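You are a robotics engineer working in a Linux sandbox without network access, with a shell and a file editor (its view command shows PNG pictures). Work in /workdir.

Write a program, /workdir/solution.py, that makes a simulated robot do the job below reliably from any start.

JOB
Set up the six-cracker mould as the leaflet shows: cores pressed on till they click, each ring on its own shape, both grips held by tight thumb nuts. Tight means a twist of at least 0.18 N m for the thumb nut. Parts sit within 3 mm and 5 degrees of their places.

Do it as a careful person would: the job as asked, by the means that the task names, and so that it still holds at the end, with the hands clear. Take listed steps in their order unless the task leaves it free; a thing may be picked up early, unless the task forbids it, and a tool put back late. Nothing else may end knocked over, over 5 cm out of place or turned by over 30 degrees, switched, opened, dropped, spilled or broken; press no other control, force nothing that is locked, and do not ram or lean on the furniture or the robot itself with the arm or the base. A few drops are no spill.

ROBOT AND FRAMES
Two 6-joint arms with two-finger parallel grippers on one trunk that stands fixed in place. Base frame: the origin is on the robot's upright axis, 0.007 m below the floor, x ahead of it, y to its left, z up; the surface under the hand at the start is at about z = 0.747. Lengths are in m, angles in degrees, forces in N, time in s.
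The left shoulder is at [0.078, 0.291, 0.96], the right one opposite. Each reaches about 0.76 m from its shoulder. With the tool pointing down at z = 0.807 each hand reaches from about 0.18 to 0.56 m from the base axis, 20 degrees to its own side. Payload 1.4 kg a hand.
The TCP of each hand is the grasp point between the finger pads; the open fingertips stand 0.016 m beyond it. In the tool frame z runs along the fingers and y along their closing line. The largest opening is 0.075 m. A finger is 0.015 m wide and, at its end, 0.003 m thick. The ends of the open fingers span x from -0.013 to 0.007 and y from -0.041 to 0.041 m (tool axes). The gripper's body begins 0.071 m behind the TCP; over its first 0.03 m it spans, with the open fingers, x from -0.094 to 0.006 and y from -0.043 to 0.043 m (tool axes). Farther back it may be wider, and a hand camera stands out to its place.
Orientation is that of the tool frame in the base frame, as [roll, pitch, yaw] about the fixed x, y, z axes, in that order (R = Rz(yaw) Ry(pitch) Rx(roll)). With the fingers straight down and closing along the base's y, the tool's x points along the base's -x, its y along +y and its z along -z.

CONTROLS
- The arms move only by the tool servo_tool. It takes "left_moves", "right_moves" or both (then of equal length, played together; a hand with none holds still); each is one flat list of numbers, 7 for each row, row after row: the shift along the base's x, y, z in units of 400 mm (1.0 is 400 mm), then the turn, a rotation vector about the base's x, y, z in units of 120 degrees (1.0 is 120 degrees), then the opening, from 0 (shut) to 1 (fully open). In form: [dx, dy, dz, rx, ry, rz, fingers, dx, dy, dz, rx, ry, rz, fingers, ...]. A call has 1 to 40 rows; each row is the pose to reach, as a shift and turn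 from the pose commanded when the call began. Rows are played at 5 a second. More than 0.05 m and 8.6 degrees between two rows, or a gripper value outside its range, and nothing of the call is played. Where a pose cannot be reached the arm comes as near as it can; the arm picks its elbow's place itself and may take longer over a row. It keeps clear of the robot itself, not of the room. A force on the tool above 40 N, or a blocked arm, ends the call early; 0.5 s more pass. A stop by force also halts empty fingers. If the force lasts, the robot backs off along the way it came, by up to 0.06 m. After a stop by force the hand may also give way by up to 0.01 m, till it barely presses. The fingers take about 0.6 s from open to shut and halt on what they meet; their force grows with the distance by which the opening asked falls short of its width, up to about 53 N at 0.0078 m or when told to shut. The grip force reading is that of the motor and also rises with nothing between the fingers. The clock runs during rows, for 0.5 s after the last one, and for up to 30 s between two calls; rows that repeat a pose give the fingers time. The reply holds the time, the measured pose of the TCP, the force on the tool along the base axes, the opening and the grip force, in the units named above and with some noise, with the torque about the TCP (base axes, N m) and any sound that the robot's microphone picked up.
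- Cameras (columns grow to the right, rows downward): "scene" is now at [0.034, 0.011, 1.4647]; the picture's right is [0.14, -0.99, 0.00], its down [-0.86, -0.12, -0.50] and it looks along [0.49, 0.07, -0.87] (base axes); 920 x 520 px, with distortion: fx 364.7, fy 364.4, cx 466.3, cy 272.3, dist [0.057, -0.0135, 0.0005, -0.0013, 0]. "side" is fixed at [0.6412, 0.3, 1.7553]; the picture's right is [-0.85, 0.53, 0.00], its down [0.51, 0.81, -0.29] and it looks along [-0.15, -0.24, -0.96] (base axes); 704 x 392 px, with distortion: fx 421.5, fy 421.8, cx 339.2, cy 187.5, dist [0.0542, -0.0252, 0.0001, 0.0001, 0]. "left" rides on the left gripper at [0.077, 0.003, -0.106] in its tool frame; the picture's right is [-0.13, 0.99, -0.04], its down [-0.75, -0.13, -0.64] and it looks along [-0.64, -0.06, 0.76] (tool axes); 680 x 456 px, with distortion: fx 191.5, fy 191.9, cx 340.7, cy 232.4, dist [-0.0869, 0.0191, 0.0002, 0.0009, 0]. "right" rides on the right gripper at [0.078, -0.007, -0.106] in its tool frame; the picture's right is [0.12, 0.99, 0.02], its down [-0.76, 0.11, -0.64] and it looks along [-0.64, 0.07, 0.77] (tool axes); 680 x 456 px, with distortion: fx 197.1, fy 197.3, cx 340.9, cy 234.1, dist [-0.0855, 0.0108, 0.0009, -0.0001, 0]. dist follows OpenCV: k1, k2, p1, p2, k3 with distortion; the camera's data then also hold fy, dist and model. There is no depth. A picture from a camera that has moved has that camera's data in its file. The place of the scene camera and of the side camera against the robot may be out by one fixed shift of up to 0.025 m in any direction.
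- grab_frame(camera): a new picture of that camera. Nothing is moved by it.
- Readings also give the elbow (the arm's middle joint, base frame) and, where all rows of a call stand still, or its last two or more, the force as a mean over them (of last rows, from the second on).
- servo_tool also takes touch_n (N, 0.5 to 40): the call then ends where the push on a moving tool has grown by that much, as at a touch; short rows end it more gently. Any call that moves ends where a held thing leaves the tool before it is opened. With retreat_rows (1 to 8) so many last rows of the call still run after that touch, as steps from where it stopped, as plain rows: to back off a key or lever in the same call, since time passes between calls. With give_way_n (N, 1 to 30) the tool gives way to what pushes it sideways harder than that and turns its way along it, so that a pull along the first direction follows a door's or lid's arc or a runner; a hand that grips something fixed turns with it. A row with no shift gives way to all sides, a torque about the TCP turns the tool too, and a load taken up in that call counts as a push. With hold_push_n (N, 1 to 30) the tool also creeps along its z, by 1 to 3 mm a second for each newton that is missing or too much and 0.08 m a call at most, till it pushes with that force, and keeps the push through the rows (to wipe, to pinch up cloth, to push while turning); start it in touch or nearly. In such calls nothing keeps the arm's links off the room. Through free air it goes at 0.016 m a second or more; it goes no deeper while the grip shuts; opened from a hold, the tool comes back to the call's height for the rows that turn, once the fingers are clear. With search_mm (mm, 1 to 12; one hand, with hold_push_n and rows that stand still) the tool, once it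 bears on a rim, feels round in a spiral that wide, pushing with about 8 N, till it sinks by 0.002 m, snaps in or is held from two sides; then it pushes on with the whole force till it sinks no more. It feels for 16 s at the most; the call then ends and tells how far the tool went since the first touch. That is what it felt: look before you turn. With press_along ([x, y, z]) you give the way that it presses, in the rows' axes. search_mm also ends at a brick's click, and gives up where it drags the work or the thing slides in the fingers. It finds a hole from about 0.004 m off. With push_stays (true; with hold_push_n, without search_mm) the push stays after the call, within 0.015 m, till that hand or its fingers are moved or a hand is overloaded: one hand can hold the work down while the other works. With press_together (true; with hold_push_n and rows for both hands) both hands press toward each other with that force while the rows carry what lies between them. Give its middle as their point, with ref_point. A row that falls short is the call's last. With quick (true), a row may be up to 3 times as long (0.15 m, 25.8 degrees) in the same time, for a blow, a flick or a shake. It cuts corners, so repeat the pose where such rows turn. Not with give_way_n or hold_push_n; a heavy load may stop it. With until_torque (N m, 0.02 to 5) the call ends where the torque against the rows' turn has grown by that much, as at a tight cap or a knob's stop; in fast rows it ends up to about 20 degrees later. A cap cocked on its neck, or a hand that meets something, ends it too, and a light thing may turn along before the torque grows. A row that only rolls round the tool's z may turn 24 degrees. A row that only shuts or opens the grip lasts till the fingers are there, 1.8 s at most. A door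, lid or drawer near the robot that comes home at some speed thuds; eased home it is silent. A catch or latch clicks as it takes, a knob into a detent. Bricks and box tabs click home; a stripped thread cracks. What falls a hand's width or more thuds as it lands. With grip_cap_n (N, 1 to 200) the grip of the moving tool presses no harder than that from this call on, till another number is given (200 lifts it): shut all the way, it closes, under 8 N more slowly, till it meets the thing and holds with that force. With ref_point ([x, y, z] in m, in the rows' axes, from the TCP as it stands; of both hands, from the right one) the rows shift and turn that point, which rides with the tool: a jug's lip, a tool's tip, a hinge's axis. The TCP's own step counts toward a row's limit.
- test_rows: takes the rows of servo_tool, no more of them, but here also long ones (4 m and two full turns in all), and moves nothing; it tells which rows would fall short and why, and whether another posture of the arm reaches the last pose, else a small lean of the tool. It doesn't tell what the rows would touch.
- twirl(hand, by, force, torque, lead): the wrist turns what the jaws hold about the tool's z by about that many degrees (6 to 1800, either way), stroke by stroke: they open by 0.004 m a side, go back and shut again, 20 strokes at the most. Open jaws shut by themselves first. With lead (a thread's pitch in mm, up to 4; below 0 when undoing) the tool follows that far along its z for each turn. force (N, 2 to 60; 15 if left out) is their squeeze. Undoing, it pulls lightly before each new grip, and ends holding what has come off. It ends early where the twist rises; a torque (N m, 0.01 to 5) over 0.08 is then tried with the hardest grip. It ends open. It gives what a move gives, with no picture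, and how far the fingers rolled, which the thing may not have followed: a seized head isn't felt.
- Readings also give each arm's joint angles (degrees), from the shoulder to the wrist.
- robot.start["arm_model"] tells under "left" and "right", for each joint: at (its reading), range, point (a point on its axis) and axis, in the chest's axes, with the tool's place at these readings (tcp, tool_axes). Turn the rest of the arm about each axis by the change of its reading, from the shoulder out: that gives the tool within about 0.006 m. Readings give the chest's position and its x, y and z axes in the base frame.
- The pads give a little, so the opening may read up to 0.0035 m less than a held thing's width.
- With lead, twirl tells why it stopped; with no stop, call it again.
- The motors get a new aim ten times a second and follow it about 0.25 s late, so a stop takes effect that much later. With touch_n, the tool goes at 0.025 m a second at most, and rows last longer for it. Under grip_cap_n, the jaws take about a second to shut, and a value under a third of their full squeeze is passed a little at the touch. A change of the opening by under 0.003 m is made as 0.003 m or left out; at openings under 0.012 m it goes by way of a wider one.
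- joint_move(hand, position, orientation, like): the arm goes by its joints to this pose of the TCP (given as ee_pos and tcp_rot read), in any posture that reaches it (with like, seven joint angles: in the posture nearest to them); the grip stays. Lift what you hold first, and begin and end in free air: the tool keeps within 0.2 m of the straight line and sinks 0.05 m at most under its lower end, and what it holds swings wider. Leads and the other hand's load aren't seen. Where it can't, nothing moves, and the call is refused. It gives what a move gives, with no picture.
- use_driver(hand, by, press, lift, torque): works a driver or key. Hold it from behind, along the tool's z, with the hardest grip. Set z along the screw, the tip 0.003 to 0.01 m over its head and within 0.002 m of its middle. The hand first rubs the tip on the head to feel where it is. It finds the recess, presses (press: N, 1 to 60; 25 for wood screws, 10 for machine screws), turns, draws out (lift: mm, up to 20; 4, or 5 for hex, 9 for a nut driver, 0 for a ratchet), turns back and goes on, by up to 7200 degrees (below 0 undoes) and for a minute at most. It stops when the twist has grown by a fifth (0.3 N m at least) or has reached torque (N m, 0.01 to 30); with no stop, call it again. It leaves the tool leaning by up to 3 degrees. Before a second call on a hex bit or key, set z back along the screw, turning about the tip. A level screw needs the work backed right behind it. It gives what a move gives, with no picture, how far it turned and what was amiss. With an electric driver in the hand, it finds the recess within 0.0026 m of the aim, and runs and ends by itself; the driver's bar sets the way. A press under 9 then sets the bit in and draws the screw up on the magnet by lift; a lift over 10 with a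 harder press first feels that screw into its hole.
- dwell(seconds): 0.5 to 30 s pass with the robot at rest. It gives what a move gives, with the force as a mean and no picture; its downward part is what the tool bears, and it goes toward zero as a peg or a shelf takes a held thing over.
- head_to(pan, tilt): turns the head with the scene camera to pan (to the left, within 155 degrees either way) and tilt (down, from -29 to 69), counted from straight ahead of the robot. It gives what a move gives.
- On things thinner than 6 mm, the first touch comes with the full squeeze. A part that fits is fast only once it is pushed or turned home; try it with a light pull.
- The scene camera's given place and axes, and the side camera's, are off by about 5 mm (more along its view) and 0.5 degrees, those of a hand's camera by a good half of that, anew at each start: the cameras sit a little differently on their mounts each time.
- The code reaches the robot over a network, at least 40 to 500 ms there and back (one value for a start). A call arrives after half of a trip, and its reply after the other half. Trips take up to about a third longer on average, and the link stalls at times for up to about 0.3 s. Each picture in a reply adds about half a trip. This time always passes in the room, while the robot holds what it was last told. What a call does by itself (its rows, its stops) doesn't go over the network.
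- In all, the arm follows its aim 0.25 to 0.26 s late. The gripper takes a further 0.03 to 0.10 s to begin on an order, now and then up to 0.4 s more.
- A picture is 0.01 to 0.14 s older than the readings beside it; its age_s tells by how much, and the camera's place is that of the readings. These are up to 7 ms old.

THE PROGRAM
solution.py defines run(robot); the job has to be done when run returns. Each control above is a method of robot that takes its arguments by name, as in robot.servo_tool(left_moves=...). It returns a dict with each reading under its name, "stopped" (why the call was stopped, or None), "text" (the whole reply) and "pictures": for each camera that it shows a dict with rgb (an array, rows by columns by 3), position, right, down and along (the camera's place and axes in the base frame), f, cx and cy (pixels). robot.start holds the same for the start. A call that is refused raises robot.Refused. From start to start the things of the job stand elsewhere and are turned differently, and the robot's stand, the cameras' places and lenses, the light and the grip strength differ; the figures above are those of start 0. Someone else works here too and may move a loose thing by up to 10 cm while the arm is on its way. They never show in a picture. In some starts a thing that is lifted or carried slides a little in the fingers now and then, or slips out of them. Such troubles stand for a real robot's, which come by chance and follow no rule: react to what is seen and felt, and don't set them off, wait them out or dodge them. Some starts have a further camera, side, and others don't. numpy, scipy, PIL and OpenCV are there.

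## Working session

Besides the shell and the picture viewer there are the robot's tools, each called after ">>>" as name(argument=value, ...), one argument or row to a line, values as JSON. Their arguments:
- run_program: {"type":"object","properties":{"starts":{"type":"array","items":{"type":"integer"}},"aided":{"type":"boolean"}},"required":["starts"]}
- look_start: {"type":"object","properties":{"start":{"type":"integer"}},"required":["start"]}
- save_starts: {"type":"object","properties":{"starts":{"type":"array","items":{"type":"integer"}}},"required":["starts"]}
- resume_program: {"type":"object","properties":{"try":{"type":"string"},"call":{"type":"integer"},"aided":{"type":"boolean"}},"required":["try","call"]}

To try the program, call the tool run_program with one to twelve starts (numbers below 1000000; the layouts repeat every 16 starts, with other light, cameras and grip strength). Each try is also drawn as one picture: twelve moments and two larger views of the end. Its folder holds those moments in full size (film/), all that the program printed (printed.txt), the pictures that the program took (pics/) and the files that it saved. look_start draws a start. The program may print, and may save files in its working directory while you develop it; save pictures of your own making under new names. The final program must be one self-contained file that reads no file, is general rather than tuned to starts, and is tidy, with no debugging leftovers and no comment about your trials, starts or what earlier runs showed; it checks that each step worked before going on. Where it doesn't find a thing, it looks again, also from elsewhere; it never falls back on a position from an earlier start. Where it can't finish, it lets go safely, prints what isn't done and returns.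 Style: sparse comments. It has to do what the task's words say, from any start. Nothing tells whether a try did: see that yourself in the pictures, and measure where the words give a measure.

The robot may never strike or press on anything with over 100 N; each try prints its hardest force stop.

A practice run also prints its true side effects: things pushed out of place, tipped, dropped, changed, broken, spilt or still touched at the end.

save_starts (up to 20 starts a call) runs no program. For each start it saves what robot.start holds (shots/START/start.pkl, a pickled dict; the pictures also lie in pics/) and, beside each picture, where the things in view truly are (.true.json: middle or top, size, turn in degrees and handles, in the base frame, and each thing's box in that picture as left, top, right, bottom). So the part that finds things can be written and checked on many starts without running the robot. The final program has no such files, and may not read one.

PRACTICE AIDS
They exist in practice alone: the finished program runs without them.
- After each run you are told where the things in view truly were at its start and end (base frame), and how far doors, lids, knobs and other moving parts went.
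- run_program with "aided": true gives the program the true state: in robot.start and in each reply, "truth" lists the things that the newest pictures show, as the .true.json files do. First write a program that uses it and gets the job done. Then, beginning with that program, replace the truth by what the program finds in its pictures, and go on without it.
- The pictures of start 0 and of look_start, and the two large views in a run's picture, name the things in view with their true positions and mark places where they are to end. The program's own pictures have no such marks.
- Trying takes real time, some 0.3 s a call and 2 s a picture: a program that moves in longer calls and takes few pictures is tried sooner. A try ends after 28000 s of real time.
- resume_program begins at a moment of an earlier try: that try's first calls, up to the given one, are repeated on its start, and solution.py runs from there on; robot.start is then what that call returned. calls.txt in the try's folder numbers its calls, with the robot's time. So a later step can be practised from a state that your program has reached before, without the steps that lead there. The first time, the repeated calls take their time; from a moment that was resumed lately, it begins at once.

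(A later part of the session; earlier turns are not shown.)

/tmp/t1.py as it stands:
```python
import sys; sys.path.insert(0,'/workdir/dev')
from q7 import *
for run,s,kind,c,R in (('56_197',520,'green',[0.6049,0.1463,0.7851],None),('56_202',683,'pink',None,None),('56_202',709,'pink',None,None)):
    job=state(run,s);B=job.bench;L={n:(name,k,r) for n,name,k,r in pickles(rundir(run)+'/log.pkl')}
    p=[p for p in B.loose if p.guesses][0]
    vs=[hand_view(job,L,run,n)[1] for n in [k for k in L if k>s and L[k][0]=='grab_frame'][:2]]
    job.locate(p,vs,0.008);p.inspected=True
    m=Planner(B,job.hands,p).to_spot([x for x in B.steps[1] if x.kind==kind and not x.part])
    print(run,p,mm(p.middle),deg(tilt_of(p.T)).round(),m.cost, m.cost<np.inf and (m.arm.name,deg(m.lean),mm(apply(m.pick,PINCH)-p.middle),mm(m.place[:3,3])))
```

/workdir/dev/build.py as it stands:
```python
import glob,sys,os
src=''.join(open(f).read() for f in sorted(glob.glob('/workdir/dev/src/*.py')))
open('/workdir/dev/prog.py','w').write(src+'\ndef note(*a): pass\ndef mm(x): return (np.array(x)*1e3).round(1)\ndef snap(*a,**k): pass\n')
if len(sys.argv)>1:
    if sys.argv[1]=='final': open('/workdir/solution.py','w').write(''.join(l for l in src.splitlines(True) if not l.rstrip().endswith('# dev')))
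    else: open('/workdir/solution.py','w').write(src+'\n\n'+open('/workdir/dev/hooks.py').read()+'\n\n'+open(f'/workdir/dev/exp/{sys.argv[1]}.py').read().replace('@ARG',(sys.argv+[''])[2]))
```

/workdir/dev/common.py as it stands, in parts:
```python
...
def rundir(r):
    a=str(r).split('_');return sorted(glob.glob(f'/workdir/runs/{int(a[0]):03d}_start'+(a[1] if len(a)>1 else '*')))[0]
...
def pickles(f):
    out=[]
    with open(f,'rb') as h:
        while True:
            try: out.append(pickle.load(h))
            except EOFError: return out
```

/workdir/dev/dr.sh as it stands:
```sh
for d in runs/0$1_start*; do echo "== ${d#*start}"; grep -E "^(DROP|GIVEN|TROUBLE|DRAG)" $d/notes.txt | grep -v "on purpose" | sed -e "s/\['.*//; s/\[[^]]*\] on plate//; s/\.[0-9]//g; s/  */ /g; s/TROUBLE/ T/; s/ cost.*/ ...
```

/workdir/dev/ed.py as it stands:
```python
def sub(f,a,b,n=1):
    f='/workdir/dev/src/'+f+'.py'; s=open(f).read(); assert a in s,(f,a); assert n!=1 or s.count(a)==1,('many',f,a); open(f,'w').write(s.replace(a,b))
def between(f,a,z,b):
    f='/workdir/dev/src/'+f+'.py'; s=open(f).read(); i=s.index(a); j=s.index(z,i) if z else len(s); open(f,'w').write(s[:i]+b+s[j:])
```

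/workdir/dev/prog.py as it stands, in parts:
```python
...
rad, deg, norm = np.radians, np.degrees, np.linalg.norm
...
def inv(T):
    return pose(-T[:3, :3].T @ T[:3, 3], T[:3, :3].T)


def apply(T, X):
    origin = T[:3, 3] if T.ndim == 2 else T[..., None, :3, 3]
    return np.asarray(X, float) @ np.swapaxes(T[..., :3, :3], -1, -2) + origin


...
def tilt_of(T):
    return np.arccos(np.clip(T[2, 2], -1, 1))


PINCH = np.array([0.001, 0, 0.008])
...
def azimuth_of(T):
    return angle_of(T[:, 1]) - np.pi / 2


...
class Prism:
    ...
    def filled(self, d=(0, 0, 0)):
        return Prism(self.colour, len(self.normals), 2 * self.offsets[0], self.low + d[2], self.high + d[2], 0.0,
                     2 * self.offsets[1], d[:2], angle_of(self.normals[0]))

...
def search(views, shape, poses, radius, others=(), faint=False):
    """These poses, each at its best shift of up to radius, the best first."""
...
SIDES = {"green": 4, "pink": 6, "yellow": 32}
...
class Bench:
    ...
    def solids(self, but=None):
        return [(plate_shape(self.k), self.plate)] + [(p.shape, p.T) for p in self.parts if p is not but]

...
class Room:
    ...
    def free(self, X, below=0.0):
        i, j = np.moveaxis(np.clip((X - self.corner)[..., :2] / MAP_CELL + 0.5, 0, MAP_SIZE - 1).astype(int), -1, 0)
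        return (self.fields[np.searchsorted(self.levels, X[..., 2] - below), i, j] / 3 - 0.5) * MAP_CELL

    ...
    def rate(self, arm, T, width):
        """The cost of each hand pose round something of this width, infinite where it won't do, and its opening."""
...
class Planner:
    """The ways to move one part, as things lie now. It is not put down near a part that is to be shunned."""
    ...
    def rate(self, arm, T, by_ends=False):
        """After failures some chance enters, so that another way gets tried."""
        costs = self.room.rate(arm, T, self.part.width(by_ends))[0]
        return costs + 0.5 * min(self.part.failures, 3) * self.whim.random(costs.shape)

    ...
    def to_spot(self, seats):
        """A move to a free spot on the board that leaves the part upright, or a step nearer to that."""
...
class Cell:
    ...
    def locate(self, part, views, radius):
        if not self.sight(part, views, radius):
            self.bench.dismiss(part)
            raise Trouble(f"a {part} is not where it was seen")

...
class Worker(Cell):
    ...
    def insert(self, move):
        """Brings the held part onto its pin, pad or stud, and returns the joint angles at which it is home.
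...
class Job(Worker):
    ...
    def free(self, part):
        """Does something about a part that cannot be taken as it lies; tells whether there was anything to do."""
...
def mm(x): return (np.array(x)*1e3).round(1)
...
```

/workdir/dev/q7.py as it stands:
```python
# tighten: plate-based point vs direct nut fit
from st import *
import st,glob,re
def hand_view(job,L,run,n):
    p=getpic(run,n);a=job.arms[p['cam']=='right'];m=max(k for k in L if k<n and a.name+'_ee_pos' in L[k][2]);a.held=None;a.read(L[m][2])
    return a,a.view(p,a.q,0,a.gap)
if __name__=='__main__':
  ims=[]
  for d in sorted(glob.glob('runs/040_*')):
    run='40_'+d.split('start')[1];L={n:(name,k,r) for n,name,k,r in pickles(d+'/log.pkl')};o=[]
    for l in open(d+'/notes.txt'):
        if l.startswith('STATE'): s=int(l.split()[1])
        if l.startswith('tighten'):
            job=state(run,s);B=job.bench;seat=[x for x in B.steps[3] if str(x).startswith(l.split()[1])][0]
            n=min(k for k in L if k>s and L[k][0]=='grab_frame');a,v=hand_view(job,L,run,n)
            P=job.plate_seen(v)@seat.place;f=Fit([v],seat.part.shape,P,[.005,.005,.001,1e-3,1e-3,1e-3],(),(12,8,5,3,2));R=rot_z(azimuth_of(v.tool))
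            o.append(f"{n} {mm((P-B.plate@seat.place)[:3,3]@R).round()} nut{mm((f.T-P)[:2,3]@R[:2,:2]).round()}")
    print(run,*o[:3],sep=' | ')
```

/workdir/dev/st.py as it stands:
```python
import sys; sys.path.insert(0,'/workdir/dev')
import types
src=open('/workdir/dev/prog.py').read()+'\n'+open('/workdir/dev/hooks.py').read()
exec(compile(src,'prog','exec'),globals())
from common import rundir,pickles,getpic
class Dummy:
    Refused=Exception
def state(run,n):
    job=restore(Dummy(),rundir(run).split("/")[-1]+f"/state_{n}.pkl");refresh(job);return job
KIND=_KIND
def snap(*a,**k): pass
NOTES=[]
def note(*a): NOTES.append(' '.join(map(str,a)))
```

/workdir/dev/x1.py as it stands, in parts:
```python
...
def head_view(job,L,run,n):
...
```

>>> run_program(
  starts=[197,202,192,193,195,204,205,206],
  aided=true,
)

```text
start 197: the program ran to its end; ended at 3020 s after 1401 calls; force stops 0; side effects: none; picture: runs/057_start197/film.png
truly, at the start (base frame, m): round ring middle [0.749, 0.284, 0.761], turned 88.0 degrees; six-sided ring middle [0.627, 0.28, 0.761], turned 144.0 degrees; square ring middle [0.534, 0.273, 0.761], turned 117.0 degrees; round ring middle [0.654, -0.209, 0.761], turned 178.0 degrees; six-sided ring middle [0.559, -0.214, 0.761], turned 175.0 degrees; square ring middle [0.758, -0.208, 0.761], turned 137.0 degrees; wooden grip middle [0.537, 0.156, 0.761], turned -121.0 degrees; wooden grip middle [0.537, -0.034, 0.761], turned 89.0 degrees; mould core middle [0.461, 0.25, 0.76], turned 13.0 degrees; mould core middle [0.447, 0.185, 0.76], turned -25.0 degrees; mould core middle [0.452, 0.1, 0.764], turned 116.0 degrees; mould core middle [0.447, 0.033, 0.764], turned -163.0 degrees; mould core middle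 [0.458, -0.01, 0.76], turned -20.0 degrees; mould core middle [0.478, -0.064, 0.76], turned -78.0 degrees; thumb nut middle [0.435, 0.29, 0.759], turned 170.0 degrees; thumb nut middle [0.493, -0.108, 0.759], turned -33.0 degrees
truly, at the end (base frame, m): round ring middle [0.725, -0.023, 0.778], turned 53.0 degrees; six-sided ring middle [0.724, 0.054, 0.778], turned 151.0 degrees; square ring middle [0.725, 0.132, 0.778], turned 90.0 degrees; round ring middle [0.643, 0.132, 0.778], turned -93.0 degrees; six-sided ring middle [0.644, 0.053, 0.778], turned -150.0 degrees; square ring middle [0.645, -0.024, 0.778], turned 0.0 degrees; wooden grip middle [0.683, 0.201, 0.777], turned 180.0 degrees; wooden grip middle [0.685, -0.093, 0.777], turned -180.0 degrees; mould core middle [0.725, -0.024, 0.788], turned -89.0 degrees; mould core middle [0.644, 0.132, 0.788], turned -180.0 degrees; mould core middle [0.644, 0.054, 0.788], turned 135.0 degrees; mould core middle [0.724, 0.133, 0.788], turned -124.0 degrees; mould core middle [0.645, -0.024, 0.788], turned 141.0 degrees; mould core middle [0.725, 0.054, 0.788], turned 12.0 degrees; thumb nut middle [0.684, 0.201, 0.795], turned 127.0 degrees; thumb nut middle [0.685, -0.093, 0.795], turned -144.0 degrees
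[]

start 202: the program ran to its end; ended at 1981 s after 1025 calls; force stops 0; side effects: none; picture: runs/057_start202/film.png
truly, at the start (base frame, m): round ring middle [0.771, 0.159, 0.762], turned -91.0 degrees; six-sided ring middle [0.624, 0.132, 0.762], turned 30.0 degrees; square ring middle [0.555, 0.154, 0.762], turned -88.0 degrees; round ring middle [0.601, -0.365, 0.762], turned -42.0 degrees; six-sided ring middle [0.48, -0.336, 0.762], turned 117.0 degrees; square ring middle [0.708, -0.341, 0.762], turned 100.0 degrees; wooden grip middle [0.51, 0.021, 0.762], turned -124.0 degrees; wooden grip middle [0.502, -0.17, 0.762], turned -129.0 degrees; mould core middle [0.437, 0.067, 0.761], turned 62.0 degrees; mould core middle [0.455, -0.003, 0.761], turned -17.0 degrees; mould core middle [0.435, -0.054, 0.761], turned -40.0 degrees; mould core middle [0.449, -0.097, 0.765], turned 160.0 degrees; mould core middle [0.458, -0.123, 0.761], turned -14.0 degrees; mould core middle [0.433, -0.182, 0.761], turned 26.0 degrees; thumb nut middle [0.435, 0.22, 0.76], turned 18.0 degrees; thumb nut middle [0.413, -0.242, 0.76], turned -17.0 degrees
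truly, at the end (base frame, m): round ring middle [0.513, 0.003, 0.778], turned 167.0 degrees; six-sided ring middle [0.582, -0.081, 0.778], turned -35.0 degrees; square ring middle [0.59, -0.006, 0.778], turned 84.0 degrees; round ring middle [0.574, -0.155, 0.778], turned 15.0 degrees; six-sided ring middle [0.505, -0.072, 0.778], turned -156.0 degrees; square ring middle [0.557, -0.212, 0.778], turned 88.0 degrees; wooden grip middle [0.407, 0.033, 0.762], turned -124.0 degrees; wooden grip middle [0.397, -0.158, 0.762], turned -129.0 degrees; mould core middle [0.513, 0.002, 0.787], turned -166.0 degrees; mould core middle [0.574, -0.156, 0.787], turned 144.0 degrees; mould core middle [0.582, -0.081, 0.787], turned -159.0 degrees; mould core middle [0.505, -0.073, 0.787], turned -153.0 degrees; mould core middle [0.59, -0.006, 0.787], turned 80.0 degrees; mould core middle [0.497, -0.147, 0.787], turned 110.0 degrees; thumb nut middle [0.379, 0.123, 0.76], turned 41.0 degrees; thumb nut middle [0.308, -0.229, 0.76], turned -17.0 degrees
)
<run_path>.Trouble: a green ring is not where it was seen

start 192: the program ran to its end; ended at 2153 s after 1242 calls; force stops 0; side effects: none; picture: runs/057_start192/film.png
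truly, at the start (base frame, m): round ring middle [0.702, 0.274, 0.761], turned -53.0 degrees; six-sided ring middle [0.529, 0.263, 0.765], turned -44.0 degrees; square ring middle [0.452, 0.314, 0.765], turned -28.0 degrees; round ring middle [0.447, -0.223, 0.765], turned -37.0 degrees; six-sided ring middle [0.354, -0.178, 0.765], turned 37.0 degrees; square ring middle [0.57, -0.22, 0.765], turned -106.0 degrees; wooden grip middle [0.429, 0.158, 0.765], turned 63.0 degrees; wooden grip middle [0.37, -0.025, 0.765], turned 86.0 degrees; mould core middle [0.393, 0.211, 0.764], turned 46.0 degrees; mould core middle [0.292, 0.14, 0.755], turned -129.0 degrees; mould core middle [0.332, 0.107, 0.768], turned 144.0 degrees; mould core middle [0.322, 0.064, 0.764], turned 60.0 degrees; mould core middle [0.316, -0.01, 0.764], turned 74.0 degrees; mould core middle [0.319, -0.083, 0.764], turned -97.0 degrees; thumb nut middle [0.322, 0.266, 0.754], turned -180.0 degrees; thumb nut middle [0.277, -0.143, 0.763], turned 152.0 degrees
truly, at the end (base frame, m): round ring middle [0.511, 0.11, 0.781], turned -137.0 degrees; six-sided ring middle [0.571, 0.021, 0.781], turned -42.0 degrees; square ring middle [0.586, 0.094, 0.781], turned -12.0 degrees; round ring middle [0.555, -0.053, 0.781], turned -4.0 degrees; six-sided ring middle [0.496, 0.036, 0.781], turned 78.0 degrees; square ring middle [0.48, -0.036, 0.781], turned -102.0 degrees; wooden grip middle [0.562, 0.166, 0.781], turned -13.0 degrees; wooden grip middle [0.504, -0.109, 0.781], turned -12.0 degrees; mould core middle [0.587, 0.094, 0.79], turned -172.0 degrees; mould core middle [0.571, 0.021, 0.79], turned 1.0 degrees; mould core middle [0.496, 0.036, 0.79], turned 160.0 degrees; mould core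 middle [0.556, -0.053, 0.79], turned 163.0 degrees; mould core middle [0.48, -0.037, 0.79], turned 167.0 degrees; mould core middle [0.511, 0.11, 0.79], turned -55.0 degrees; thumb nut middle [0.563, 0.166, 0.797], turned 58.0 degrees; thumb nut middle [0.504, -0.109, 0.797], turned -2.0 degrees
[]

start 193: the program ran to its end; ended at 2493 s after 1444 calls; force stops 0; side effects: none; picture: runs/057_start193/film.png
truly, at the start (base frame, m): round ring middle [0.526, 0.242, 0.753], turned 144.0 degrees; six-sided ring middle [0.602, 0.247, 0.753], turned 103.0 degrees; square ring middle [0.754, -0.163, 0.753], turned -113.0 degrees; round ring middle [0.638, -0.179, 0.753], turned 85.0 degrees; six-sided ring middle [0.547, -0.166, 0.753], turned 167.0 degrees; square ring middle [0.727, 0.33, 0.753], turned -179.0 degrees; wooden grip middle [0.519, 0.129, 0.753], turned 96.0 degrees; wooden grip middle [0.513, -0.037, 0.753], turned -83.0 degrees; mould core middle [0.395, 0.223, 0.752], turned 2.0 degrees; mould core middle [0.412, 0.114, 0.752], turned -27.0 degrees; mould core middle [0.433, 0.028, 0.756], turned -123.0 degrees; mould core middle [0.436, -0.013, 0.752], turned 5.0 degrees; mould core middle [0.45, -0.063, 0.752], turned 12.0 degrees; mould core middle [0.479, -0.143, 0.752], turned -82.0 degrees; thumb nut middle [0.427, 0.263, 0.75], turned -147.0 degrees; thumb nut middle [0.519, -0.226, 0.75], turned -138.0 degrees
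truly, at the end (base frame, m): round ring middle [0.625, 0.114, 0.773], turned 139.0 degrees; six-sided ring middle [0.7, 0.054, 0.768], turned 97.0 degrees; square ring middle [0.632, -0.03, 0.768], turned -83.0 degrees; round ring middle [0.709, -0.021, 0.768], turned 93.0 degrees; six-sided ring middle [0.624, 0.046, 0.768], turned 156.0 degrees; square ring middle [0.691, 0.128, 0.768], turned -173.0 degrees; wooden grip middle [0.678, -0.091, 0.768], turned 7.0 degrees; wooden grip middle [0.645, 0.19, 0.768], turned 7.0 degrees; mould core middle [0.615, 0.12, 0.778], turned 79.0 degrees; mould core middle [0.709, -0.021, 0.778], turned 65.0 degrees; mould core middle [0.632, -0.03, 0.778], turned -150.0 degrees; mould core middle [0.624, 0.045, 0.778], turned 153.0 degrees; mould core middle [0.7, 0.054, 0.778], turned -24.0 degrees; mould core middle [0.692, 0.129, 0.778], turned 144.0 degrees; thumb nut middle [0.646, 0.19, 0.785], turned 171.0 degrees; thumb nut middle [0.678, -0.091, 0.785], turned 147.0 degrees
[]

start 195: the program ran to its end; ended at 874 s after 478 calls; force stops 0; side effects: none; picture: runs/057_start195/film.png
truly, at the start (base frame, m): round ring middle [0.686, -0.18, 0.761], turned -130.0 degrees; six-sided ring middle [0.602, 0.283, 0.761], turned -54.0 degrees; square ring middle [0.511, 0.299, 0.761], turned 112.0 degrees; round ring middle [0.451, 0.261, 0.761], turned 2.0 degrees; six-sided ring middle [0.504, -0.207, 0.761], turned 128.0 degrees; square ring middle [0.574, -0.175, 0.761], turned -71.0 degrees; wooden grip middle [0.434, 0.117, 0.761], turned 76.0 degrees; wooden grip middle [0.469, -0.027, 0.761], turned 94.0 degrees; mould core middle [0.367, 0.211, 0.76], turned -32.0 degrees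; mould core middle [0.318, 0.152, 0.751], turned 113.0 degrees; mould core middle [0.365, 0.048, 0.764], turned -99.0 degrees; mould core middle [0.378, 0.014, 0.764], turned -105.0 degrees; mould core middle [0.383, -0.1, 0.76], turned -16.0 degrees; mould core middle [0.407, -0.144, 0.76], turned 12.0 degrees; thumb nut middle [0.389, 0.255, 0.759], turned 93.0 degrees; thumb nut middle [0.43, -0.159, 0.759], turned -57.0 degrees
truly, at the end (base frame, m): round ring middle [0.64, -0.185, 0.761], turned -129.0 degrees; six-sided ring middle [0.551, 0.277, 0.761], turned -54.0 degrees; square ring middle [0.461, 0.291, 0.761], turned 113.0 degrees; round ring middle [0.4, 0.253, 0.761], turned 2.0 degrees; six-sided ring middle [0.458, -0.214, 0.761], turned 129.0 degrees; square ring middle [0.528, -0.181, 0.761], turned -71.0 degrees; wooden grip middle [0.385, 0.109, 0.761], turned 77.0 degrees; wooden grip middle [0.422, -0.035, 0.761], turned 94.0 degrees; mould core middle [0.523, -0.022, 0.809], turned 175.0 degrees; mould core middle [0.573, 0.129, 0.785], turned -156.0 degrees; mould core middle [0.499, 0.118, 0.785], turned -84.0 degrees; mould core middle [0.51, 0.047, 0.785], turned -103.0 degrees; mould core middle [0.52, -0.024, 0.785], turned -39.0 degrees; mould core middle [0.583, 0.058, 0.785], turned 162.0 degrees; thumb nut middle [0.339, 0.247, 0.759], turned 93.0 degrees; thumb nut middle [0.367, -0.256, 0.759], turned -59.0 degrees
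looked at")
<run_path>.Trouble: a place cannot be looked at

start 204: the program ran to its end; ended at 2405 s after 1292 calls; force stops 0; side effects: none; picture: runs/057_start204/film.png
truly, at the start (base frame, m): round ring middle [0.708, 0.083, 0.756], turned -98.0 degrees; six-sided ring middle [0.572, -0.369, 0.756], turned -144.0 degrees; square ring middle [0.569, 0.152, 0.756], turned 148.0 degrees; round ring middle [0.675, -0.392, 0.756], turned 128.0 degrees; six-sided ring middle [0.43, -0.356, 0.756], turned 10.0 degrees; square ring middle [0.614, 0.12, 0.756], turned -31.0 degrees; wooden grip middle [0.519, -0.021, 0.756], turned -83.0 degrees; wooden grip middle [0.469, -0.183, 0.756], turned 67.0 degrees; mould core middle [0.377, 0.045, 0.746], turned 152.0 degrees; mould core middle [0.379, -0.014, 0.746], turned 3.0 degrees; mould core middle [0.424, -0.066, 0.759], turned -28.0 degrees; mould core middle [0.417, -0.138, 0.759], turned -104.0 degrees; mould core middle [0.402, -0.166, 0.759], turned -141.0 degrees; mould core middle [0.396, -0.221, 0.755], turned 52.0 degrees; thumb nut middle [0.431, 0.139, 0.753], turned -105.0 degrees; thumb nut middle [0.39, -0.321, 0.753], turned 75.0 degrees
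truly, at the end (base frame, m): round ring middle [0.593, -0.048, 0.771], turned -106.0 degrees; six-sided ring middle [0.657, -0.131, 0.771], turned 142.0 degrees; square ring middle [0.669, -0.059, 0.771], turned 171.0 degrees; round ring middle [0.647, -0.204, 0.771], turned 161.0 degrees; six-sided ring middle [0.582, -0.121, 0.771], turned 82.0 degrees; square ring middle [0.572, -0.193, 0.771], turned -98.0 degrees; wooden grip middle [0.641, 0.011, 0.771], turned -8.0 degrees; wooden grip middle [0.6, -0.263, 0.771], turned -9.0 degrees; mould core middle [0.593, -0.047, 0.781], turned 104.0 degrees; mould core middle [0.583, -0.121, 0.781], turned 166.0 degrees; mould core middle [0.668, -0.058, 0.781], turned 59.0 degrees; mould core middle [0.647, -0.205, 0.781], turned -131.0 degrees; mould core middle [0.572, -0.194, 0.781], turned -166.0 degrees; mould core middle [0.658, -0.131, 0.781], turned 4.0 degrees; thumb nut middle [0.64, 0.011, 0.788], turned 55.0 degrees; thumb nut middle [0.6, -0.263, 0.788], turned 167.0 degrees
[]

start 205: the program ran to its end; ended at 2633 s after 1346 calls; force stops 0; side effects: none; picture: runs/057_start205/film.png
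truly, at the start (base frame, m): round ring middle [0.697, -0.031, 0.762], turned -116.0 degrees; six-sided ring middle [0.565, -0.003, 0.765], turned -139.0 degrees; square ring middle [0.509, -0.493, 0.765], turned 164.0 degrees; round ring middle [0.45, -0.021, 0.765], turned 164.0 degrees; six-sided ring middle [0.407, -0.451, 0.765], turned 161.0 degrees; square ring middle [0.613, -0.535, 0.765], turned -32.0 degrees; wooden grip middle [0.438, -0.173, 0.765], turned -88.0 degrees; wooden grip middle [0.415, -0.333, 0.765], turned 86.0 degrees; mould core middle [0.372, -0.127, 0.764], turned -30.0 degrees; mould core middle [0.3, -0.17, 0.755], turned 177.0 degrees; mould core middle [0.352, -0.249, 0.769], turned -17.0 degrees; mould core middle [0.36, -0.292, 0.764], turned -12.0 degrees; mould core middle [0.328, -0.315, 0.769], turned -10.0 degrees; mould core middle [0.325, -0.427, 0.764], turned -46.0 degrees; thumb nut middle [0.374, -0.044, 0.763], turned 67.0 degrees; thumb nut middle [0.34, -0.454, 0.763], turned -7.0 degrees
truly, at the end (base frame, m): round ring middle [0.583, -0.351, 0.782], turned -157.0 degrees; six-sided ring middle [0.593, -0.27, 0.782], turned -157.0 degrees; square ring middle [0.501, -0.341, 0.782], turned 174.0 degrees; round ring middle [0.52, -0.181, 0.782], turned 131.0 degrees; six-sided ring middle [0.51, -0.261, 0.782], turned -157.0 degrees; square ring middle [0.602, -0.19, 0.782], turned -96.0 degrees; wooden grip middle [0.568, -0.115, 0.782], turned -7.0 degrees; wooden grip middle [0.534, -0.416, 0.782], turned 173.0 degrees; mould core middle [0.51, -0.261, 0.793], turned 98.0 degrees; mould core middle [0.519, -0.18, 0.793], turned 55.0 degrees; mould core middle [0.584, -0.351, 0.793], turned 99.0 degrees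; mould core middle [0.602, -0.189, 0.793], turned -155.0 degrees; mould core middle [0.501, -0.341, 0.793], turned -19.0 degrees; mould core middle [0.593, -0.27, 0.793], turned 82.0 degrees; thumb nut middle [0.569, -0.114, 0.8], turned -112.0 degrees; thumb nut middle [0.534, -0.416, 0.8], turned 130.0 degrees
[]

start 206: the program ran to its end; ended at 2696 s after 1303 calls; force stops 0; side effects: none; picture: runs/057_start206/film.png
truly, at the start (base frame, m): round ring middle [0.748, 0.341, 0.747], turned 97.0 degrees; six-sided ring middle [0.592, 0.313, 0.75], turned 22.0 degrees; square ring middle [0.506, 0.322, 0.75], turned 57.0 degrees; round ring middle [0.692, -0.182, 0.75], turned -96.0 degrees; six-sided ring middle [0.577, -0.132, 0.75], turned 57.0 degrees; square ring middle [0.789, -0.125, 0.75], turned -34.0 degrees; wooden grip middle [0.505, 0.184, 0.75], turned -86.0 degrees; wooden grip middle [0.539, -0.024, 0.75], turned 89.0 degrees; mould core middle [0.438, 0.188, 0.749], turned 38.0 degrees; mould core middle [0.382, 0.163, 0.741], turned -116.0 degrees; mould core middle [0.429, 0.096, 0.753], turned 24.0 degrees; mould core middle [0.437, 0.026, 0.753], turned 149.0 degrees; mould core middle [0.472, -0.031, 0.749], turned -18.0 degrees; mould core middle [0.468, -0.087, 0.753], turned 35.0 degrees; thumb nut middle [0.419, 0.363, 0.748], turned 128.0 degrees; thumb nut middle [0.497, -0.162, 0.748], turned -35.0 degrees
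truly, at the end (base frame, m): round ring middle [0.599, 0.167, 0.767], turned -58.0 degrees; six-sided ring middle [0.609, 0.089, 0.767], turned -23.0 degrees; square ring middle [0.68, 0.177, 0.767], turned 97.0 degrees; round ring middle [0.699, 0.019, 0.767], turned -84.0 degrees; six-sided ring middle [0.69, 0.098, 0.767], turned -23.0 degrees; square ring middle [0.618, 0.009, 0.767], turned -84.0 degrees; wooden grip middle [0.632, 0.24, 0.767], turned 7.0 degrees; wooden grip middle [0.666, -0.055, 0.767], turned 7.0 degrees; mould core middle [0.69, 0.098, 0.777], turned 98.0 degrees; mould core middle [0.681, 0.176, 0.777], turned -59.0 degrees; mould core middle [0.609, 0.088, 0.777], turned 52.0 degrees; mould core middle [0.6, 0.167, 0.777], turned 172.0 degrees; mould core middle [0.699, 0.019, 0.777], turned -74.0 degrees; mould core middle [0.618, 0.01, 0.777], turned 43.0 degrees; thumb nut middle [0.632, 0.24, 0.784], turned -126.0 degrees; thumb nut middle [0.666, -0.054, 0.784], turned 125.0 degrees
[]
```

```bash
cd /workdir; bash dev/dr.sh 57 | cut -c1-200; grep -E "confirm.*(yellow)|^DROP" runs/057_start193/notes.txt | cut -c1-150
```

```text
== 192
 204 core [ 40 165 -12] tilt 0 
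 297 core [-68 21 -0] tilt 90 DRAG 442 core [610. 178 772] DRAG 454 core [609. 177 772] T 466 notseen 
 563 pink [-44 -78 5] tilt 12 
 604 pink [-128 -217 -15] tilt 0 
 672 green [ 0 157 -0] tilt 17 
 751 green [ 2 -123 0] tilt 0 
 831 yellow [-48 199 -15] tilt 0 
 874 grip [ -6. 117 7] tilt 90 
 911 grip [ -0 217 -15] tilt 0 
 1123 nut [-153 -176. -17] tilt 0 
== 193
 222 core [-148 9 -11] tilt 90 
 244 core [-105 55 -11] tilt 90 T 461 stopped in row 4 (right hand): the held thing left the tool; the commanded pose is now the measured one 
 654 pink [-40 0 4] tilt 180 
 736 yellow [ 40 -136 4] tilt 0 
 773 yellow [ -9 -145 4] tilt 0 
 810 yellow [ -38 -174 -1] tilt 20 
 847 yellow [ 0 -129 4] tilt 0 
 951 grip [-38 121 13] tilt 37 
 1021 grip [-81 -39 14] tilt 37 T 1037 noclose 
 1114 nut [-11 149 23] tilt 20 DRAG 1279 nut [491 104 767] DRAG 1291 nut [525 106 765] 
== 195
 195 core [-134 -171 14] tilt 0 
 276 core [-127 27 -9] tilt 0 T 415 notseen T 431 notseen T 446 a place cannot be looked at T 450 a place cannot be looked at T 454 a place cannot be looked at T 458 a place cannot be looked at T 462 
== 197
 355 core [ -74 -149 5] tilt 0 
 421 core [-129 87 -14] tilt 90 
 565 green [ 1 129 2] tilt 0 
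 665 yellow [ 30 -145 2] tilt 0 
 703 yellow [-42 81 2] tilt 0 
 785 green [ 2 -144 2] tilt 0 
 822 green [-43 -61 6] tilt 8 
 881 grip [-20 119. 10] tilt 90 
 939 grip [ -18 -113. 10] tilt 90 
 1179 nut [ -9 119 5] tilt 90 T 1196 noclose DRAG 1210 nut [559 171 784] 
== 202
 337 core [-141 -34 -10] tilt 0 T 417 notseen 
 449 core [-3 32 5] tilt 0 
 536 green [-66 192 0] tilt 24 
 573 green [-48. 169 4] tilt 5 
 677 green [ 29 -131 2] tilt 0 T 692 noclose T 710 noclose T 728 noclose T 746 noclose T 764 noclose T 785 noclose T 803 noclose T 817 notseen 
 858 yellow [ 44 177 -4] tilt 19 T 916 nopart T 923 notseen T 943 nopart T 963 nopart T 970 nopart T 977 notseen T 984 nopart T 991 notseen T 1011 nopart T 1018 nopart T 1025 notseen 
== 204
 T 132 notseen 
 333 core [-160 4 -13] tilt 90 
 358 core [-152. 67 -9] tilt 0 
 529 pink [-162 -254 -12] tilt 0 
 554 pink [-136 -232 -12] tilt 0 
 597 pink [ 41 -118 18] tilt 90 
 724 yellow [ 6 138 2] tilt 0 
 761 yellow [ -8 143. 2] tilt 0 
 822 grip [ -47 -119 10] tilt 33 
 883 grip [-84 109 12] tilt 25 T 902 noclose 
 1102 nut [-55. 169 -15] tilt 0 
== 205
 243 core [-85 63 -0] tilt 90 
 339 core [-159 57. -12] tilt 0 
 537 green [-42 -88 4] tilt 8 
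 598 yellow [-62 154 0] tilt 0 
 683 green [ 115 -145 -13] tilt 30 
 720 green [123 -14 -19] tilt 12 
 779 yellow [ 75 -18 12] tilt 27 
 840 grip [-117 -71 -16] tilt 0 
 883 grip [-75 129 8] tilt 90 
 1071 nut [-71 233 -18] tilt 180 T 1119 noclose T 1146 noget T 1174 noclose 
== 206
 281 core [ 4 15 2. ] tilt 90 
 425 core [-86 -72 4. ] tilt 77 
 532 pink [ 6 -53 8. ] tilt 11 
 591 yellow [ 45 171 -1. ] tilt 30 
 629 yellow [-39 74 3. ] tilt 0 
 666 yellow [-32 165 -1. ] tilt 31 
 758 green [ 27. -199 -5. ] tilt 14 
 843 grip [ -86 -162 5. ] tilt 19 T 855 noclose T 889 stopped in row 5 (right hand): the held thing left the tool; the commanded pose is now the measured one 
 922 grip [ -30 -224. -14. ] tilt 180 
 1113 nut [-155 -228 -16. ] tilt 0 
DROP 222 core [409.  30. 752.] on plate [-148.2    9.5  -11.6] tilt 90
DROP 244 core [446.  81. 752.] on plate [-105.6   55.8  -11.6] tilt 90
  confirm 635 near left yellow ring [ 0.2 -0.3 -0.9] tilt 1.0 merit 0.40
DROP 654 pink [517.  33. 768.] on plate [-40.9   0.1   4.4] tilt 180
DROP 736 yellow [614. -93. 768.] on plate [  40.9 -136.2    4.4] tilt 0
DROP 773 yellow [ 565. -108.  768.] on plate [  -9.5 -145.4    4.4] tilt 0
DROP 810 yellow [ 539. -140.  762.] on plate [ -38.9 -174.4   -1.6] tilt 20
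DROP 847 yellow [573. -91. 768.] on plate [   0.4 -129.6    4.4] tilt 0
  confirm 889 far right yellow ring [ 0.4  0.2 -0.2] tilt 0.6 merit 0.55
DROP 951 grip [506. 154. 777.] on plate [-38.3 121.4  13.4] tilt 37
DROP 1021 grip [481. -11. 778.] on plate [-81.5 -39.8  14.4] tilt 37
DROP 1114 nut [529. 185. 787.] on plate [-11.5 149.9  23.4] tilt 20
```

```bash
cd /workdir && cat > /tmp/t2.py <<'E'
import sys; sys.path.insert(0,'/workdir/dev')
from common import *
import numpy as np
def track(run,name,near,rad=0.02):
    last=None
    for n,nm,k,r in pickles(rundir(run)+'/log.pkl'):
        T=[(tuple(t['centre']),t['tilt']) for t in r.get('truth') or [] if t['name']==name and np.linalg.norm(np.array(t['centre'][:2])-near)<rad]
        if T and T!=last: print(run,n,T);last=T
track('57_193','round ring',[0.56,0.11],0.07)
track('57_195','mould core',[0.52,-0.024],0.03)
E
python3 /tmp/t2.py | cut -c1-150 | head -60
```

```text
57_193 626 [((0.506, 0.112, 0.835), 5)]
57_193 627 [((0.507, 0.108, 0.813), 0)]
57_193 629 [((0.508, 0.109, 0.775), 0)]
57_193 630 [((0.508, 0.109, 0.769), 0)]
57_193 633 [((0.508, 0.109, 0.768), 0)]
57_193 945 [((0.508, 0.108, 0.768), 0)]
57_193 963 [((0.509, 0.108, 0.768), 0)]
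57_193 1165 [((0.508, 0.108, 0.768), 0)]
57_193 1283 [((0.508, 0.109, 0.768), 0)]
57_193 1295 [((0.518, 0.103, 0.773), 10)]
57_193 1387 [((0.517, 0.103, 0.773), 10)]
57_193 1434 [((0.624, 0.114, 0.773), 10)]
57_193 1435 [((0.625, 0.114, 0.773), 10)]
57_195 240 [((0.525, -0.027, 0.85), 5), ((0.522, -0.027, 0.826), 4)]
57_195 241 [((0.521, -0.025, 0.824), 2), ((0.518, -0.027, 0.8), 1)]
57_195 243 [((0.523, -0.023, 0.818), 1), ((0.521, -0.025, 0.793), 1)]
57_195 244 [((0.522, -0.023, 0.81), 1), ((0.52, -0.025, 0.786), 1)]
57_195 247 [((0.522, -0.022, 0.809), 1), ((0.52, -0.024, 0.785), 1)]
57_195 248 [((0.523, -0.023, 0.809), 1), ((0.52, -0.024, 0.785), 0)]
57_195 249 [((0.523, -0.022, 0.809), 1), ((0.52, -0.024, 0.785), 0)]
57_195 250 [((0.523, -0.022, 0.809), 0), ((0.52, -0.024, 0.785), 0)]
```

```bash
cd /workdir && grep -A32 -E "^DROP 677" runs/057_start202/notes.txt | cut -c1-150; grep -n -A22 "def clasp" dev/src/d_arm.py; grep -n -B1 -A24 "^def search" dev/src/b_vision.py; python3 - <<'E'
import sys; sys.path.insert(0,'/workdir/dev')
from common import *
for n,nm,k,r in pickles(rundir('57_202')+'/log.pkl'):
    if n in (690,691,692,709,710,727,728): print(n,nm,r.get('left_finger_gap'),r.get('right_finger_gap'),[ (t['centre'],t['tilt'],t.get('turn')) for t in r.get('truth') or [] if t['name']=='square ring' and t['centre'][1]<-0.15])
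E
ls runs/057_start202/snaps | grep -E "_(6[89][0-9]|70[0-9])_"
```

```text
DROP 677 green [ 555. -211.  778.] on plate [  29.8 -131.3    2.8] tilt 0
plate [ 0.  -0.   0.   0.  -0.  -0.7] 0.88
stray green ring [ 549.4 -211.2  785.2] area 295 score 0.87
STATE 679 6 4 0 0
  align 0 [0. 0. 0.]
  locate green [ 1.9 -2.1 -5.2] tilt 2 merit 0.80
MOVE 683 green [ 551.3 -213.4  780.1] tilt 2 cost 2.7 ('right', 10, -94, 'None', [519.1, -294.4, 774.7], 0, 9)
  align 0 [0. 0. 0.]
  locate green [ 1.  -1.1  1. ] tilt 2 merit 0.80
  locate green [-0.2 -3.  -7.1] tilt 2 merit 0.81
  landed [-3.   1.7  8.9] opening 70.4
  locate green [0.1 0.4 0.9] tilt 1 merit 0.84
  landed [ 0.4 -0.4 -0.4] opening 70.4
TROUBLE 692 the fingers did not close on a green ring ['advance', '<genexpr>', 'deliver', 'take']
plate [ 0.3 -0.1 -0.   0.  -0.   2.3] 0.86
stray green ring [ 549.8 -210.7  785.2] area 300 score 0.88
STATE 700 6 4 0 0
  align 0 [0. 0. 0.]
  locate green [ 2.3 -2.1 -5.5] tilt 1 merit 0.82
MOVE 704 green [ 552.1 -212.8  779.8] tilt 1 cost 2.5 ('right', 20, 85, 'None', [519.6, -292.7, 774.5], -90, 19)
  align 0 [0. 0. 0.]
  locate green [ 0.8 -0.7  0.1] tilt 1 merit 0.89
  locate green [-0.2  0.3 -0.2] tilt 1 merit 0.80
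  landed [-1.1 -0.3  1. ] opening 70.4
TROUBLE 710 the fingers did not close on a green ring ['advance', '<genexpr>', 'deliver', 'take']
plate [-0.   0.   0.  -0.  -0.  -0.5] 0.87
stray green ring [ 549.3 -211.1  785.2] area 299 score 0.89
STATE 718 6 4 0 0
  align 0 [0. 0. 0.]
  locate green [ 2.6 -1.9 -5.4] tilt 1 merit 0.82
MOVE 722 green [ 551.8 -213.   779.8] tilt 1 cost 2.7 ('right', 20, 86, 'None', [519.6, -296.2, 774.5], 90, 19)
  align 0 [0. 0. 0.]
  locate green [ 0.8 -0.6  0.1] tilt 1 merit 0.88
235:    def clasp(self, width=None, force=200):
236-        """Shuts the fingers and tells whether they met something, of this width if one is given."""
237-        self.fingers(0, force)
238-        self.width = width or max(self.gap, 0.008)
239-        return self.gripping
240-
241-    def shoot(self):
242-        """A picture and the readings that go with it. A hand that is still sliding is waited for."""
243-        for _ in range(4):
244-            picture, before = self.robot.grab_frame(camera=self.name)["pictures"][self.name], self.tool
245-            self.q = inverse(self.side, camera_pose(picture) @ inv(self.mount))
246-            if norm((self.tool - before)[:3, 3]) < 0.0025:
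247-                break
248-        return picture, self.q, self.drive, self.gap
249-
250-    def view(self, picture, q, drive, gap):
251-        tool = self.true_pose(q, drive)
252-        view = View(picture, tool @ self.camera_mount, self.palette)
253-        view.tool = tool
254-        for side in (-1, 1):
255-            view.hide(apply(tool, (FINGER + [0, gap / 2, 0]) * [1, side, 1]), 2)
256-        for block in (PALM, WRIST_BLOCK):
257-            view.hide(apply(tool, block), 4)
264-
265:def search(views, shape, poses, radius, others=(), faint=False):
266-    """These poses, each at its best shift of up to radius, the best first."""
267-    size = views[0].pixel_size(poses[0][:3, 3])
268-    step = max(1.5 * size, radius / 10)
269-    shifts = disc(radius, step, (0, -0.002, 0.002, -0.004, 0.004) if len(views) > 1 else (0,))
270-    found, depth = [], max(1.5, 0.8 * step / size)
271-    for T in poses:
272-        if faint:
273-            scores = np.mean([crispness(v, outline(v, shape, T, others), T, shifts, faint) for v in views], 0)
274-            scores -= 10 * abs(shifts[:, 2])
275-        else:
276-            scores = np.mean([contrast(v, outline(v, shape, T, others, 4), T, shifts, depth)[0] for v in views], 0)
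277-        found.append((scores.max(), shifted(T, shifts[scores.argmax()])))
278-    return sorted(found, key=lambda f: -f[0])
279-
280-
281-def find_edges(view, edge, T, reach):
282-    """Looks for the true edge across each point of an outline, up to reach pixels away."""
283-    X, out, colours = edge
284-    at = view.project(apply(T, X))
285-    tangent = 0.1 * np.cross(out, X - apply(inv(T), view.eye)) / norm(T[:3, 3] - view.eye)
286-    along = view.project(apply(T, X + tangent)) - at
287-    across = np.c_[along[:, 1], -along[:, 0]] / (norm(along, axis=1, keepdims=True) + 1e-12)
288-    across *= np.sign(((view.project(apply(T, X + out)) - at) * across).sum(1))[:, None]
289-    steps = np.arange(-reach - 5, reach + 5.1, 0.5)
690 servo_tool 0.0702 0.07 [([0.555, -0.211, 0.778], 0, None)]
691 grab_frame None None [([0.555, -0.211, 0.778], 0, None)]
692 servo_tool 0.0702 0.0552 [([0.556, -0.211, 0.778], 0, None)]
709 grab_frame None None [([0.556, -0.211, 0.778], 0, None)]
710 servo_tool 0.0702 0.055 [([0.556, -0.211, 0.778], 0, None)]
727 grab_frame None None [([0.556, -0.211, 0.778], 0, None)]
728 servo_tool 0.0702 0.0551 [([0.556, -0.211, 0.778], 0, None)]
0269_683_green.jpg
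0270_683_green.jpg
0271_685_green.jpg
0272_688_green.jpg
0273_688_green.jpg
0274_691_green.jpg
0275_691_green.jpg
0276_699_plate.jpg
0277_699_survey.jpg
0278_704_green.jpg
0279_704_green.jpg
0280_706_green.jpg
0281_709_green.jpg
0282_709_green.jpg
```

```bash
cd /workdir && cat > dev/e87.py <<'E'
from ed import *
between('g_plan','        edges = [(x, side * (width / 2 - 0.003)','    def rate(self, arm, T, width)','''        if self.but is None:
            return False
        half = width / 2 + (0.002 if self.but.kind in SIDES and self.but.guesses else -0.003)  # it may lie round a core
        edges = [(x, side * half, 0.013 - back)
                 for back in np.arange(0, 0.06, 0.006) for x in (0.005, -back) for side in (-1, 1)]
        return self.free(apply(T, edges)).min(-1) < 0

''')
E
python3 dev/e87.py && python3 dev/build.py && python3 /tmp/t1.py && cat > /tmp/t3.py <<'E'
import sys; sys.path.insert(0,'/workdir/dev')
from q7 import *
for run,s,kind in (('57_202',679,'green'),('57_202',700,'green'),('57_202',718,'green')):
    job=state(run,s);B=job.bench;L={n:(name,k,r) for n,name,k,r in pickles(rundir(run)+'/log.pkl')}
    p=[p for p in B.loose if p.guesses][0]
    vs=[hand_view(job,L,run,n)[1] for n in [k for k in L if k>s and L[k][0]=='grab_frame'][:2]]
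    job.locate(p,vs,0.008);p.inspected=True
    m=Planner(B,job.hands,p).to_spot([x for x in B.steps[1] if x.kind==kind and not x.part])
    print(run,p,mm(apply(inv(B.plate),p.middle)),B.k,deg(tilt_of(p.T)).round(),m.cost, m.cost<np.inf and (m.arm.name,deg(m.lean),deg(azimuth_of(m.pick)),mm(apply(m.pick,PINCH)-p.middle),mm(m.place[:3,3])))
E
python3 /tmp/t3.py; ls -d runs/*/kept | sed 's/runs.//; s/_start.*//' | uniq -c | tr '\n' ' '; grep -n "PINCH =\|FINGER =" -A2 dev/src/*.py | head
```

```text
56_197 green ring [604.8 146.3 785.3] 10.0 0.5217072075120862 ('left', np.float64(29.999999999999996), array([0.2, 0.4, 3. ]), array([383.1, 256.7, 774.1]))
56_202 pink ring [546.3  15.4 795.6] 90.0 3.327227899240804 ('left', np.float64(45.0), array([ 0. ,  0. , 20.6]), array([577.8, 135.9, 786.3]))
56_202 pink ring [584.1 135.5 782.6] 90.0 3.3893792124272353 ('left', np.float64(45.0), array([ 0. ,  0. , 20.6]), array([498.2, 140.7, 786.3]))
57_202 green ring [  26.4 -133.5    5. ] 0.9694101090609961 2.0 inf False
57_202 green ring [  26.8 -132.9    4.6] 0.9694101090609961 1.0 2.123546040199332 ('right', np.float64(0.0), np.float64(85.07953550421233), array([0., 0., 3.]), array([ 472.2, -289.8,  774.6]))
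57_202 green ring [  25.7 -133.5    4.6] 0.9694101090609961 1.0 inf False
     12 011       1 026       1 027       1 028       8 029       8 031       8 033      12 034       1 035       1 036      12 037       5 038       2 039      12 040      12 041      12 042       3 046       4 047       1 048       1 049       1 050       1 051       1 053       6 054       8 055       6 056       8 057 dev/src/a_geometry.py:87:PINCH = np.array([0.001, 0, 0.008])
dev/src/a_geometry.py-88-
dev/src/a_geometry.py-89-
--
dev/src/d_arm.py:8:FINGER = np.array([(0.007, 0, 0.015), (-0.004, 0, 0.015), (0.007, 0.003, 0.015), (0.009, 0.022, -0.057),
dev/src/d_arm.py-9-                   (0.009, 0.023, -0.072), (0.009, 0, -0.072), (-0.06, 0, -0.07), (-0.06, 0.023, -0.07)])
dev/src/d_arm.py-10-PALM = np.array(list(itertools.product((0.008, -0.09), (-0.045, 0.045), (-0.068, -0.11))))
```

```bash
cd /workdir && python3 - <<'E'
import sys; sys.path.insert(0,'/workdir/dev')
from ed import *
sub('g_plan','for x in (0.005, -back) for side in (-1, 1)]','for x in np.linspace(0.005, -back, 4) for side in (-1, 1)]')
E
python3 dev/build.py; python3 /tmp/t3.py | cut -c1-100; cat > dev/y1.py <<'E'
# are seated rings seen at their places by the head?
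from x1 import *
out=[]
for no in sys.argv[1].split():
  for d in sorted(glob.glob(f'runs/0{no}_*')):
    run=f'{no}_'+d.split('start')[1];L={n:(name,k,r) for n,name,k,r in pickles(d+'/log.pkl')}
    S=[int(l.split()[1]) for l in open(d+'/notes.txt') if l.startswith('STATE') and 'DROP' not in l and int(l.split()[3])>0]
    for s in S[::-1][::int(sys.argv[2])]:
        job=state(run,s);B=job.bench
        n=max(k for k in L if k<s and L[k][0]=='grab_frame' and L[k][1]['camera']=='scene');v=head_view(job,L,run,n)
        for seat in B.steps[1]:
            if seat.done:
                r=seat.part;sh=[r.body.filled()];o=B.solids(r)
                sc,T=search([v],sh,[r.T],0.02,o)[0];s0=search([v],sh,[r.T],0.004,o)[0][0]
                out.append((run,s,str(seat),getattr(B,'lost',None),sc,s0,1e3*norm(T[:3,3]-r.middle)))
import pickle;pickle.dump(out,open('/tmp/y1_%s.pkl'%sys.argv[1].split()[0],'wb'))
a=np.array([o[4:] for o in out]);print(len(a));print(np.percentile(a,[0,0.5,2,10,50,90,98,99.5,100],axis=0).round(2).T)
for o in sorted(out,key=lambda o:o[5]-o[4])[:12]: print(o[:4],np.round(o[4:],2))
print()
for o in sorted(out,key=lambda o:o[5])[:8]: print(o[:4],np.round(o[4:],2))
E
(time timeout 550 python3 dev/y1.py "57 56" 1 > /tmp/y1a.txt 2>&1) 2>&1 | grep real & timeout 550 python3 dev/y1.py "42 41 47" 2 > /tmp/y1b.txt 2>&1; wait; cat /tmp/y1a.txt /tmp/y1b.txt
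```

```text
57_202 green ring [  26.4 -133.5    5. ] 0.9694101090609961 2.0 inf False
57_202 green ring [  26.8 -132.9    4.6] 0.9694101090609961 1.0 2.123546040199332 ('right', np.float
57_202 green ring [  25.7 -133.5    4.6] 0.9694101090609961 1.0 inf False
real	0m27.962s
1304
[[ 0.45  0.47  0.49  0.71  0.91  0.97  0.98  0.99  0.99]
 [ 0.45  0.47  0.49  0.71  0.91  0.97  0.98  0.99  0.99]
 [ 0.    0.    0.    0.    0.    0.    3.54  5.01 13.32]]
('57_193', 1299, 'near left yellow ring', None) [ 0.74  0.51 13.32]
('57_193', 1333, 'near left yellow ring', None) [ 0.7   0.51 13.32]
('57_192', 1159, 'far left green ring', None) [0.96 0.96 0.  ]
('57_192', 1159, 'far middle pink ring', None) [0.99 0.99 0.  ]
('57_192', 1159, 'far right yellow ring', None) [0.77 0.77 0.  ]
('57_192', 1159, 'near left yellow ring', None) [0.81 0.81 0.  ]
('57_192', 1159, 'near middle pink ring', None) [0.99 0.99 0.  ]
('57_192', 1159, 'near right green ring', None) [0.95 0.95 0.  ]
('57_192', 1125, 'far left green ring', None) [0.95 0.95 0.  ]
('57_192', 1125, 'far middle pink ring', None) [0.99 0.99 0.  ]
('57_192', 1125, 'far right yellow ring', None) [0.84 0.84 0.  ]
('57_192', 1125, 'near left yellow ring', None) [0.79 0.79 0.  ]

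('56_203', 609, 'near left yellow ring', None) [0.45 0.45 5.01]
('56_199', 1182, 'near left yellow ring', 'grip') [0.46 0.46 3.54]
('57_204', 1081, 'far right yellow ring', None) [0.46 0.46 3.17]
('57_204', 806, 'far right yellow ring', None) [0.46 0.46 3.17]
('57_204', 726, 'far right yellow ring', 'yellow') [0.46 0.46 0.  ]
('57_204', 708, 'far right yellow ring', None) [0.47 0.47 3.17]
('56_203', 872, 'near left yellow ring', None) [0.47 0.47 3.54]
('56_203', 536, 'near left yellow ring', None) [0.47 0.47 0.  ]
Traceback (most recent call last):
  File "/workdir/dev/y1.py", line 9, in <module>
    job=state(run,s);B=job.bench
  File "/workdir/dev/st.py", line 9, in state
    job=restore(Dummy(),rundir(run).split("/")[-1]+f"/state_{n}.pkl");refresh(job);return job
  File "prog", line 2630, in restore
FileNotFoundError: [Errno 2] No such file or directory: '/workdir/runs/042_start128/state_768.pkl'
```

```bash
cd /workdir && sed -i 's/    for s in S\[::-1\]/    S=[s for s in S if _os.path.exists(d+f"\/state_{s}.pkl")]\n    for s in S[::-1]/; s/^out=\[\]/out=[];import os as _os;bare=len(sys.argv)>3/; s/if seat.done:/if seat.done!=bare:/; s/r=seat.part;/r=seat.part or Part(seat.kind,B.k,B.plate@seat.place);/; s/\[:12\]/[:4]/; s/\[:8\]/[:4]/' dev/y1.py; timeout 550 python3 dev/y1.py "55 54 53 51 47 46" 1 > /tmp/y1a.txt 2>&1 & timeout 550 python3 dev/y1.py "56 57 55" 2 bare > /tmp/y1b.txt 2>&1; wait; cat /tmp/y1a.txt /tmp/y1b.txt
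```

```text
2416
[[0.45 0.48 0.52 0.7  0.89 0.95 0.98 0.99 1.  ]
 [0.45 0.48 0.52 0.7  0.89 0.95 0.98 0.99 1.  ]
 [0.   0.   0.   0.   0.   0.   3.53 5.   5.28]]
('55_194', 1822, 'far left green ring', None) [0.92 0.92 0.  ]
('55_194', 1822, 'far middle pink ring', None) [0.92 0.92 0.  ]
('55_194', 1822, 'far right yellow ring', None) [0.74 0.74 0.  ]
('55_194', 1822, 'near left yellow ring', None) [0.82 0.82 0.  ]

('55_203', 982, 'near left yellow ring', None) [0.45 0.45 5.  ]
('55_203', 903, 'near left yellow ring', None) [0.46 0.46 5.  ]
('55_203', 610, 'near left yellow ring', None) [0.46 0.46 3.54]
('55_203', 587, 'near left yellow ring', None) [0.46 0.46 5.  ]
249
[[ 0.24  0.25  0.27  0.28  0.33  0.38  0.73  0.82  0.98]
 [ 0.02  0.02  0.03  0.04  0.12  0.24  0.35  0.68  0.98]
 [ 0.    1.06  4.44 10.   12.   14.92 15.49 15.49 19.85]]
('57_205', 539, 'near right green ring', 'green') [ 0.83  0.22 10.72]
('56_197', 964, 'far left green ring', None) [ 0.73  0.29 13.36]
('56_197', 884, 'far left green ring', None) [ 0.73  0.28 13.36]
('56_197', 924, 'far left green ring', None) [ 0.73  0.29 13.36]

('57_204', 663, 'near left yellow ring', None) [ 0.27  0.02 12.37]
('55_202', 450, 'near left yellow ring', None) [ 0.3   0.02 13.18]
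('57_204', 599, 'near left yellow ring', 'pink') [ 0.29  0.02 12.  ]
('57_204', 708, 'near left yellow ring', None) [ 0.27  0.02 12.37]
```

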